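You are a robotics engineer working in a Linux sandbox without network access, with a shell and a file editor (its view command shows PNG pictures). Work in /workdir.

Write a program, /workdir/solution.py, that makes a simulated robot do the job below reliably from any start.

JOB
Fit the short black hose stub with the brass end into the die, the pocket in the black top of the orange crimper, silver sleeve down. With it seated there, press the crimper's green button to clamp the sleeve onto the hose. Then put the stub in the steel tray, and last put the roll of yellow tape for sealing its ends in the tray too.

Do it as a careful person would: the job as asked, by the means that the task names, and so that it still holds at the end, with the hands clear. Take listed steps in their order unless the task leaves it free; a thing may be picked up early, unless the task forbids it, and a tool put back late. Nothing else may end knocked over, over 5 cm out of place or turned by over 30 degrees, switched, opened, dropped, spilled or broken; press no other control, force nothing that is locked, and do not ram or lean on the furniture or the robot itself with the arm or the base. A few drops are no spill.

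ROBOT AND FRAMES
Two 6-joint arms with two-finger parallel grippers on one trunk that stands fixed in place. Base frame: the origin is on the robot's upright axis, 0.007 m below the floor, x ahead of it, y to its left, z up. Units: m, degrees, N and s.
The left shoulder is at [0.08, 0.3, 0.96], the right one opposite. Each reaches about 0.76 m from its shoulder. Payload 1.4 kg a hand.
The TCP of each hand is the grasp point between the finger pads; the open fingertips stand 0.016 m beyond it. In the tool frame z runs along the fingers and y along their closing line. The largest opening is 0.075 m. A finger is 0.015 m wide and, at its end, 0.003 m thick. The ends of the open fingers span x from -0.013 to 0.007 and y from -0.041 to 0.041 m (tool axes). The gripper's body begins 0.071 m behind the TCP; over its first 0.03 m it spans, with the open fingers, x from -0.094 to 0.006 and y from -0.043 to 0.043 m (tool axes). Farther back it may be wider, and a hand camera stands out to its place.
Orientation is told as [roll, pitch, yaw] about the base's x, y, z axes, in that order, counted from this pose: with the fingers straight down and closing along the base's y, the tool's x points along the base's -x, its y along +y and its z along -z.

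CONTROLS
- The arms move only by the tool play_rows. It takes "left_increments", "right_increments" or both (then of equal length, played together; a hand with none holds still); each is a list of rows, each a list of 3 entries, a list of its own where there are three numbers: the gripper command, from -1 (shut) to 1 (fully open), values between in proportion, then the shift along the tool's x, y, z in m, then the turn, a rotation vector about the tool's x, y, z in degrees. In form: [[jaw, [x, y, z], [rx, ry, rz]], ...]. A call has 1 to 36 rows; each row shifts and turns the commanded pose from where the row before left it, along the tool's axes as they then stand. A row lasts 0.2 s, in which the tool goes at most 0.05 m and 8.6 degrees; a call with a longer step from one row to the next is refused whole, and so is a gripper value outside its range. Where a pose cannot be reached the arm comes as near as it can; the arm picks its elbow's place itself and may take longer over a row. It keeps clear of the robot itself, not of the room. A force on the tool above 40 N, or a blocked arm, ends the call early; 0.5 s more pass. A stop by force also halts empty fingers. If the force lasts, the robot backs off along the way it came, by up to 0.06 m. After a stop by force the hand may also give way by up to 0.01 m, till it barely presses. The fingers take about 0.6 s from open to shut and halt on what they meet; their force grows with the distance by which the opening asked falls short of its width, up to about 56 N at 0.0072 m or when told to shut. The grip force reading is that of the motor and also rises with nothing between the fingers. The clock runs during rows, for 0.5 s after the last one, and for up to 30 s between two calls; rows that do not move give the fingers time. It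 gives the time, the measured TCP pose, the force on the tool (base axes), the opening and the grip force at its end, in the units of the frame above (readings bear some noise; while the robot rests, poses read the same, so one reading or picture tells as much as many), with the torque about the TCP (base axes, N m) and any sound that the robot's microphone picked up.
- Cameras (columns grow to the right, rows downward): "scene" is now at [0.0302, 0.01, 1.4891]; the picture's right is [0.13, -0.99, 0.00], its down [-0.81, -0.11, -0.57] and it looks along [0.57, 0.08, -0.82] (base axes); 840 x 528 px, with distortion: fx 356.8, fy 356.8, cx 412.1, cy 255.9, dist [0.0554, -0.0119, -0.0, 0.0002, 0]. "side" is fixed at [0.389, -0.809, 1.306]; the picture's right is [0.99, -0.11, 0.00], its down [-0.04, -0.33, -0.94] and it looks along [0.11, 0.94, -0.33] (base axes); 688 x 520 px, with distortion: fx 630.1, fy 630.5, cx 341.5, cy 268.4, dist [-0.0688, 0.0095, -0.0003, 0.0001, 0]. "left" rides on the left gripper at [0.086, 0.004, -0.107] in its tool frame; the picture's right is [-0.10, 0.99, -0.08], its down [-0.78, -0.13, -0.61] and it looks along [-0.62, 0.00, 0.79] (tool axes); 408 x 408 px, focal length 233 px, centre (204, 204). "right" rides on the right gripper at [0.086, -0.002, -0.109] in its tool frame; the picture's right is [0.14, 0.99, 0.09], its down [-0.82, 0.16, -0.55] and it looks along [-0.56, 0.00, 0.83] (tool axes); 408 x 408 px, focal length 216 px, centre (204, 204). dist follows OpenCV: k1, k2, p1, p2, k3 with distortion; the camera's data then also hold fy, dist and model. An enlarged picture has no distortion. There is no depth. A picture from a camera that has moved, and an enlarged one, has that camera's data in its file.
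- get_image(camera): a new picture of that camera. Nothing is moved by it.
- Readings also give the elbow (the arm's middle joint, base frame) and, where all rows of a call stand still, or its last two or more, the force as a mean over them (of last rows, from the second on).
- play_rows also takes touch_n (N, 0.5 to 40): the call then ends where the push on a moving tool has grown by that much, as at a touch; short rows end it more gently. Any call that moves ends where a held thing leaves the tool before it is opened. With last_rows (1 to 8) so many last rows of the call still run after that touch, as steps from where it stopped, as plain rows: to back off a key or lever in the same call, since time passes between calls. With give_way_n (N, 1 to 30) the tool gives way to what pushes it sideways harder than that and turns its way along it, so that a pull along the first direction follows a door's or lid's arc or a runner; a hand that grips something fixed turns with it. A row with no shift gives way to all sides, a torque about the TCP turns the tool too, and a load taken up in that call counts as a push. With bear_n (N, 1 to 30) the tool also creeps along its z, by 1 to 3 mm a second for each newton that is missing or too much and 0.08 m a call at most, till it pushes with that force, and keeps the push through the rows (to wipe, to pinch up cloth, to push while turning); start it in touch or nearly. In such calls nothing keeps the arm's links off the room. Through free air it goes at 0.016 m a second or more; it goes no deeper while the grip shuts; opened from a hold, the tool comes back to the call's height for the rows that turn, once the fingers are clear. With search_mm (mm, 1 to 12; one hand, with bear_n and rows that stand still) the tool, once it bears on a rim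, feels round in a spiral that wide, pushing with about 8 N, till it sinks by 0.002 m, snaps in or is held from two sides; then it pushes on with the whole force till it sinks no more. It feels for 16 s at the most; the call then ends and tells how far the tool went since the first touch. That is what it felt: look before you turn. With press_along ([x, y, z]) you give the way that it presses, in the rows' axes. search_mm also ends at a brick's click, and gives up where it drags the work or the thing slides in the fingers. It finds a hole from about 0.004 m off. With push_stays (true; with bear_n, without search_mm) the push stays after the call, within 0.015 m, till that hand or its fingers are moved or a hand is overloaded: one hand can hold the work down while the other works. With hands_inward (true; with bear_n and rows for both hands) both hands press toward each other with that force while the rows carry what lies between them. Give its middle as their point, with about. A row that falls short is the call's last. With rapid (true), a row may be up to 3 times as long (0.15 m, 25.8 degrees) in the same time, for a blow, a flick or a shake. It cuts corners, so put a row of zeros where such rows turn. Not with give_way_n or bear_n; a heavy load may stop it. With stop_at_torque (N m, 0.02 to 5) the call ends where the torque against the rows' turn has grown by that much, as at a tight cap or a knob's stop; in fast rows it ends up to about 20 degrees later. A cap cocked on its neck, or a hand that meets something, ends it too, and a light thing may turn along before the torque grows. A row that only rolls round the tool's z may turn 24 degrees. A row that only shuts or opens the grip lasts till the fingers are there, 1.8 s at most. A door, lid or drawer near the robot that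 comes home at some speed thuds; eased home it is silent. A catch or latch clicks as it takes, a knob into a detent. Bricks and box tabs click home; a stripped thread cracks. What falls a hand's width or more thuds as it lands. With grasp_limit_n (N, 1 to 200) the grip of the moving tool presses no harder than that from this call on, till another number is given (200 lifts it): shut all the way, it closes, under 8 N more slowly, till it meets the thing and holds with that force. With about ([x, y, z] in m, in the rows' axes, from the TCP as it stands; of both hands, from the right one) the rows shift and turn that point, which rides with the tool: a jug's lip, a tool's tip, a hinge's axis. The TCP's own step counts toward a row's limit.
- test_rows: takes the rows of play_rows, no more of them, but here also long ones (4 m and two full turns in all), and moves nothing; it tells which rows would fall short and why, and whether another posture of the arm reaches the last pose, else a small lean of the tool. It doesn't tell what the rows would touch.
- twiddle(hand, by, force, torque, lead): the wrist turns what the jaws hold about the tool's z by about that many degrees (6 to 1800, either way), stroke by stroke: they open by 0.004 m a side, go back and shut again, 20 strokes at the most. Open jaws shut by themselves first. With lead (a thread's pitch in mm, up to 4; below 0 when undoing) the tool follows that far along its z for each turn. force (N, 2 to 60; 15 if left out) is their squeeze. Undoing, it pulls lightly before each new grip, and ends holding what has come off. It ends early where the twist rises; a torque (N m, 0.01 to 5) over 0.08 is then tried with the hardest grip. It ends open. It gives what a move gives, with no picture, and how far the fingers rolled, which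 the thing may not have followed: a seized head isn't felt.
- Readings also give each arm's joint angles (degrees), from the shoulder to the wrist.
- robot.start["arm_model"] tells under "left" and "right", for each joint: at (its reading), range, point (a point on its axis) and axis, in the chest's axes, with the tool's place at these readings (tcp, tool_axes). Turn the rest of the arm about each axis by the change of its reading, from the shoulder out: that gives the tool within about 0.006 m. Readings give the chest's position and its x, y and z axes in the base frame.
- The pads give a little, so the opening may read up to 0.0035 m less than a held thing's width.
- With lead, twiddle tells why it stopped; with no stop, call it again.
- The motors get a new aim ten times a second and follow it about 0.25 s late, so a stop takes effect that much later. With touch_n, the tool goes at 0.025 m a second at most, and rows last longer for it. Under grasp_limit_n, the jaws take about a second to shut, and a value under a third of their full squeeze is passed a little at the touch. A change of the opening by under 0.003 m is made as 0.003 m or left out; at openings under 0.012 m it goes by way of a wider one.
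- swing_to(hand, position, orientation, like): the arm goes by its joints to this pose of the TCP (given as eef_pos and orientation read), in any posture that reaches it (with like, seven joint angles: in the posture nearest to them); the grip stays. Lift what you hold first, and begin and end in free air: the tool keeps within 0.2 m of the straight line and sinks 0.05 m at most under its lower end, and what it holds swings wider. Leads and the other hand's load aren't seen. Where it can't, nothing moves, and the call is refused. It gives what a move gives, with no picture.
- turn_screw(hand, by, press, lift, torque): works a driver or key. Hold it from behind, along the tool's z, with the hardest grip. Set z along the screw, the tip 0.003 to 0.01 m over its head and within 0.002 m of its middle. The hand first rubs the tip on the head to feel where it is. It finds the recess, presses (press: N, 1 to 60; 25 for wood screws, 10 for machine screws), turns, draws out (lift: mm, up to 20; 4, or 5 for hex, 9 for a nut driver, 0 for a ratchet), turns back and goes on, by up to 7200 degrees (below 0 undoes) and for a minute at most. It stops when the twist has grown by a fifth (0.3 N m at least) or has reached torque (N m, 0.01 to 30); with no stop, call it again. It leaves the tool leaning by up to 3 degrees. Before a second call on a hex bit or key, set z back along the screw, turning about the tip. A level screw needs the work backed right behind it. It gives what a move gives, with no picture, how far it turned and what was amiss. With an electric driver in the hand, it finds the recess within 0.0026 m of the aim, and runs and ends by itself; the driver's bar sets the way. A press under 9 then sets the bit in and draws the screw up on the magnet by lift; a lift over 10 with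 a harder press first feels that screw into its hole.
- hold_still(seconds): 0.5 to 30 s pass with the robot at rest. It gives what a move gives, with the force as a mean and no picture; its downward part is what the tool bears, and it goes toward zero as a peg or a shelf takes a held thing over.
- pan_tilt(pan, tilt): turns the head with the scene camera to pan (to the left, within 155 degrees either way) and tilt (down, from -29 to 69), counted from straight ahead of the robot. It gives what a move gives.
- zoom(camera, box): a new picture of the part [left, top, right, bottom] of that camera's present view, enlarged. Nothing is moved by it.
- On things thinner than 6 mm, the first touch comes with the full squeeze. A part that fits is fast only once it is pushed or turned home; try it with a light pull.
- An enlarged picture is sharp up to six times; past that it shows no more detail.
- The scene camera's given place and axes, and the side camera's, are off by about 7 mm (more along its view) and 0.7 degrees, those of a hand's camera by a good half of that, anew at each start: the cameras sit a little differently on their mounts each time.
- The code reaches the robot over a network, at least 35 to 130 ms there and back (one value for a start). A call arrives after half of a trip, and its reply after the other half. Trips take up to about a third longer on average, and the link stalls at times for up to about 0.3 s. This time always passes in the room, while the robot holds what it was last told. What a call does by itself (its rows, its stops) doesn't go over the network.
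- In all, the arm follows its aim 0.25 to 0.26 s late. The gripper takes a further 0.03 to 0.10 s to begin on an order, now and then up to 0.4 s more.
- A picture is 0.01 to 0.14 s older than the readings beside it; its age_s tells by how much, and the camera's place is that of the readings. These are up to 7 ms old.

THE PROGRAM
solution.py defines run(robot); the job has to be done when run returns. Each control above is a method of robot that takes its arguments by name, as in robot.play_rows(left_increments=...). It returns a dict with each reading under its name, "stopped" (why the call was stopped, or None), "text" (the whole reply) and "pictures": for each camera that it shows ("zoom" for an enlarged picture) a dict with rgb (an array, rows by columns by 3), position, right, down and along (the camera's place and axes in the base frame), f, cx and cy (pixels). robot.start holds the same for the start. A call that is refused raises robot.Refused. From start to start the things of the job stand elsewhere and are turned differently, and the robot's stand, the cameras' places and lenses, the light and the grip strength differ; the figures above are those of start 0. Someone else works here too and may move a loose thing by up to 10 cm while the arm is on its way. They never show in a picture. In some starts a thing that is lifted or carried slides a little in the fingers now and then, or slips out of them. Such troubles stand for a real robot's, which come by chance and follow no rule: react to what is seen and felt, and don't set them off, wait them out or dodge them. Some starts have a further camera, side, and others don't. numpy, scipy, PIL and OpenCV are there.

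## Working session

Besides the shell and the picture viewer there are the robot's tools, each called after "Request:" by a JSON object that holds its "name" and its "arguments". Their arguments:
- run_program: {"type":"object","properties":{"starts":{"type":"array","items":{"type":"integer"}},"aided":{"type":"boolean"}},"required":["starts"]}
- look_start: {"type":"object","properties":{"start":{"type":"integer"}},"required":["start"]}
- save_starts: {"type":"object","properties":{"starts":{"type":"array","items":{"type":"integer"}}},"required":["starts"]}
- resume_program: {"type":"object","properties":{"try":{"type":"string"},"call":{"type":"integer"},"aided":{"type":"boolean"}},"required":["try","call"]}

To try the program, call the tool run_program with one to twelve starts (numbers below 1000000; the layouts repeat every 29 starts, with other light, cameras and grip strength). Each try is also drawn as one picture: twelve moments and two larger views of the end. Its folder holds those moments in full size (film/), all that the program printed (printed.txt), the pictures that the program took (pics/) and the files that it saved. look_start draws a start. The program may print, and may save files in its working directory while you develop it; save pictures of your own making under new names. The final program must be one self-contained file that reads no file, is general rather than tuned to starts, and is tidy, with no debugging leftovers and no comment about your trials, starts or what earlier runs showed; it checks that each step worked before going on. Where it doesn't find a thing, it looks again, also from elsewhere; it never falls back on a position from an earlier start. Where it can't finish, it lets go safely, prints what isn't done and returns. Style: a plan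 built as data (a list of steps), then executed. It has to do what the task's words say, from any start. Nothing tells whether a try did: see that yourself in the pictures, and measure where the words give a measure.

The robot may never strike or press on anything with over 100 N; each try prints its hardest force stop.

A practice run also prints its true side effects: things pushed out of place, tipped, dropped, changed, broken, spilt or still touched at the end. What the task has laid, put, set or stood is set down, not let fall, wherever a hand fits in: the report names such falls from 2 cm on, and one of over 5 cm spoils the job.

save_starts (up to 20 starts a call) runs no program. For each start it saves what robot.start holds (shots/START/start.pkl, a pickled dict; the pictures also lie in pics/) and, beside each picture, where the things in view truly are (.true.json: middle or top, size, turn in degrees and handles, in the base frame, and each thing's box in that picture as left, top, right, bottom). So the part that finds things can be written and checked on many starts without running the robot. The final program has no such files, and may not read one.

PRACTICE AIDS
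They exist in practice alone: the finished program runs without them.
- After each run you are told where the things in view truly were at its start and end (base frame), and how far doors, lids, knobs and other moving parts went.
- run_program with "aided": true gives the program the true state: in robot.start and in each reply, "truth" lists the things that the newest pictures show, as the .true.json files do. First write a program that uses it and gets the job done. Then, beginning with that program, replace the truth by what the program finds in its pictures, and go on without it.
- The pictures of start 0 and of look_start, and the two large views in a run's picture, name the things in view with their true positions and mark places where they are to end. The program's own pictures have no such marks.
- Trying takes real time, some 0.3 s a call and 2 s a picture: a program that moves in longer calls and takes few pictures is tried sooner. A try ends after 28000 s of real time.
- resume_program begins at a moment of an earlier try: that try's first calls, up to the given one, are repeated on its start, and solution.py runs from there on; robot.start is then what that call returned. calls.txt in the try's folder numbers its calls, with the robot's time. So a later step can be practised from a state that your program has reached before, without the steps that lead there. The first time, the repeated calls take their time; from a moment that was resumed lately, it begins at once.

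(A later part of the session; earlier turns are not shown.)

View /tmp/e.png

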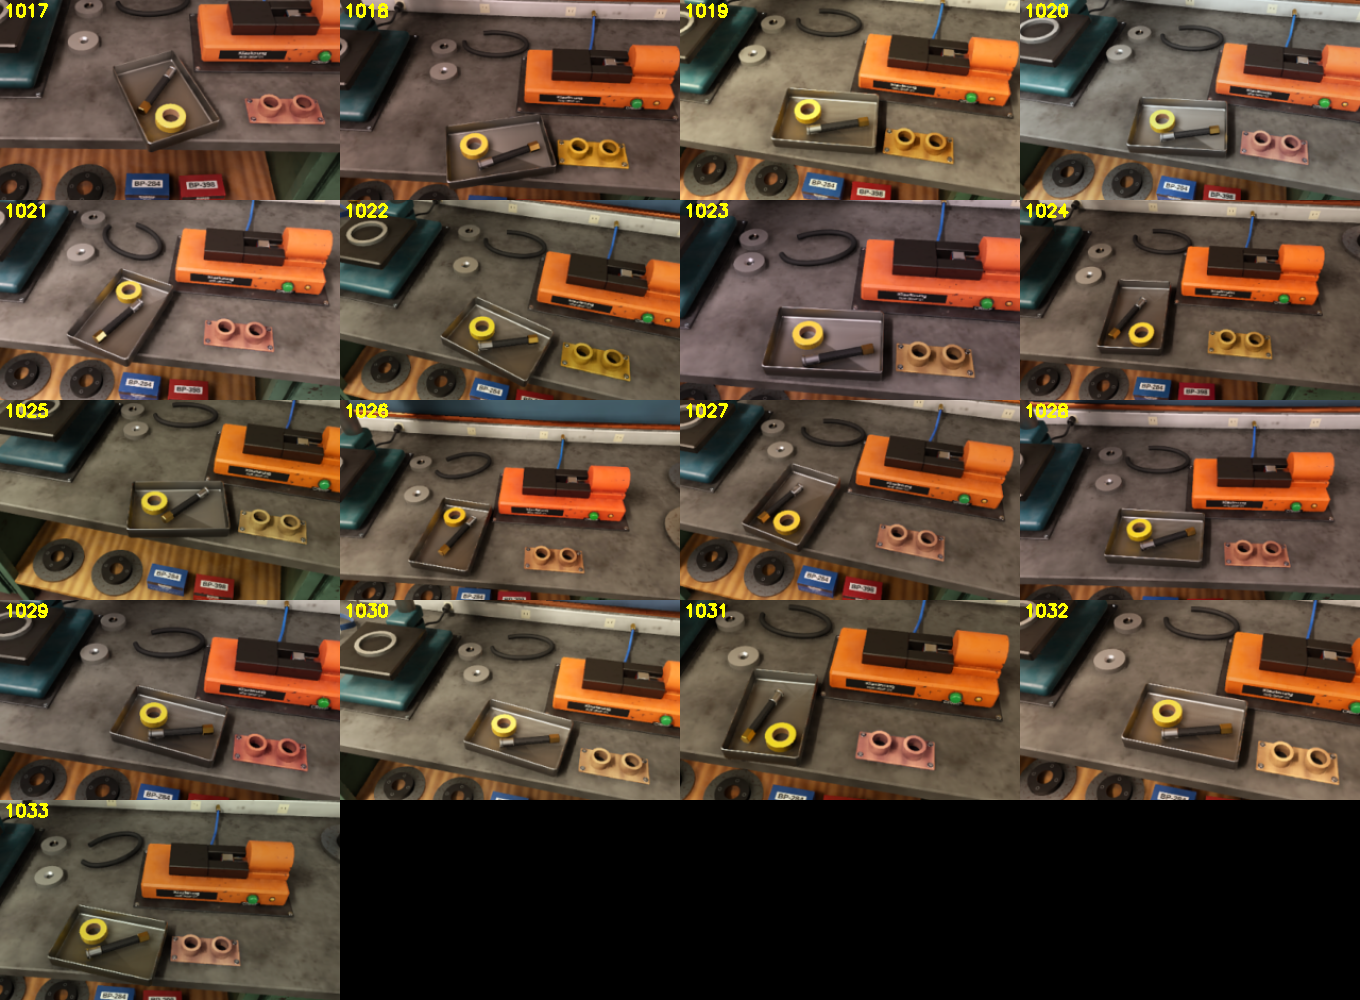

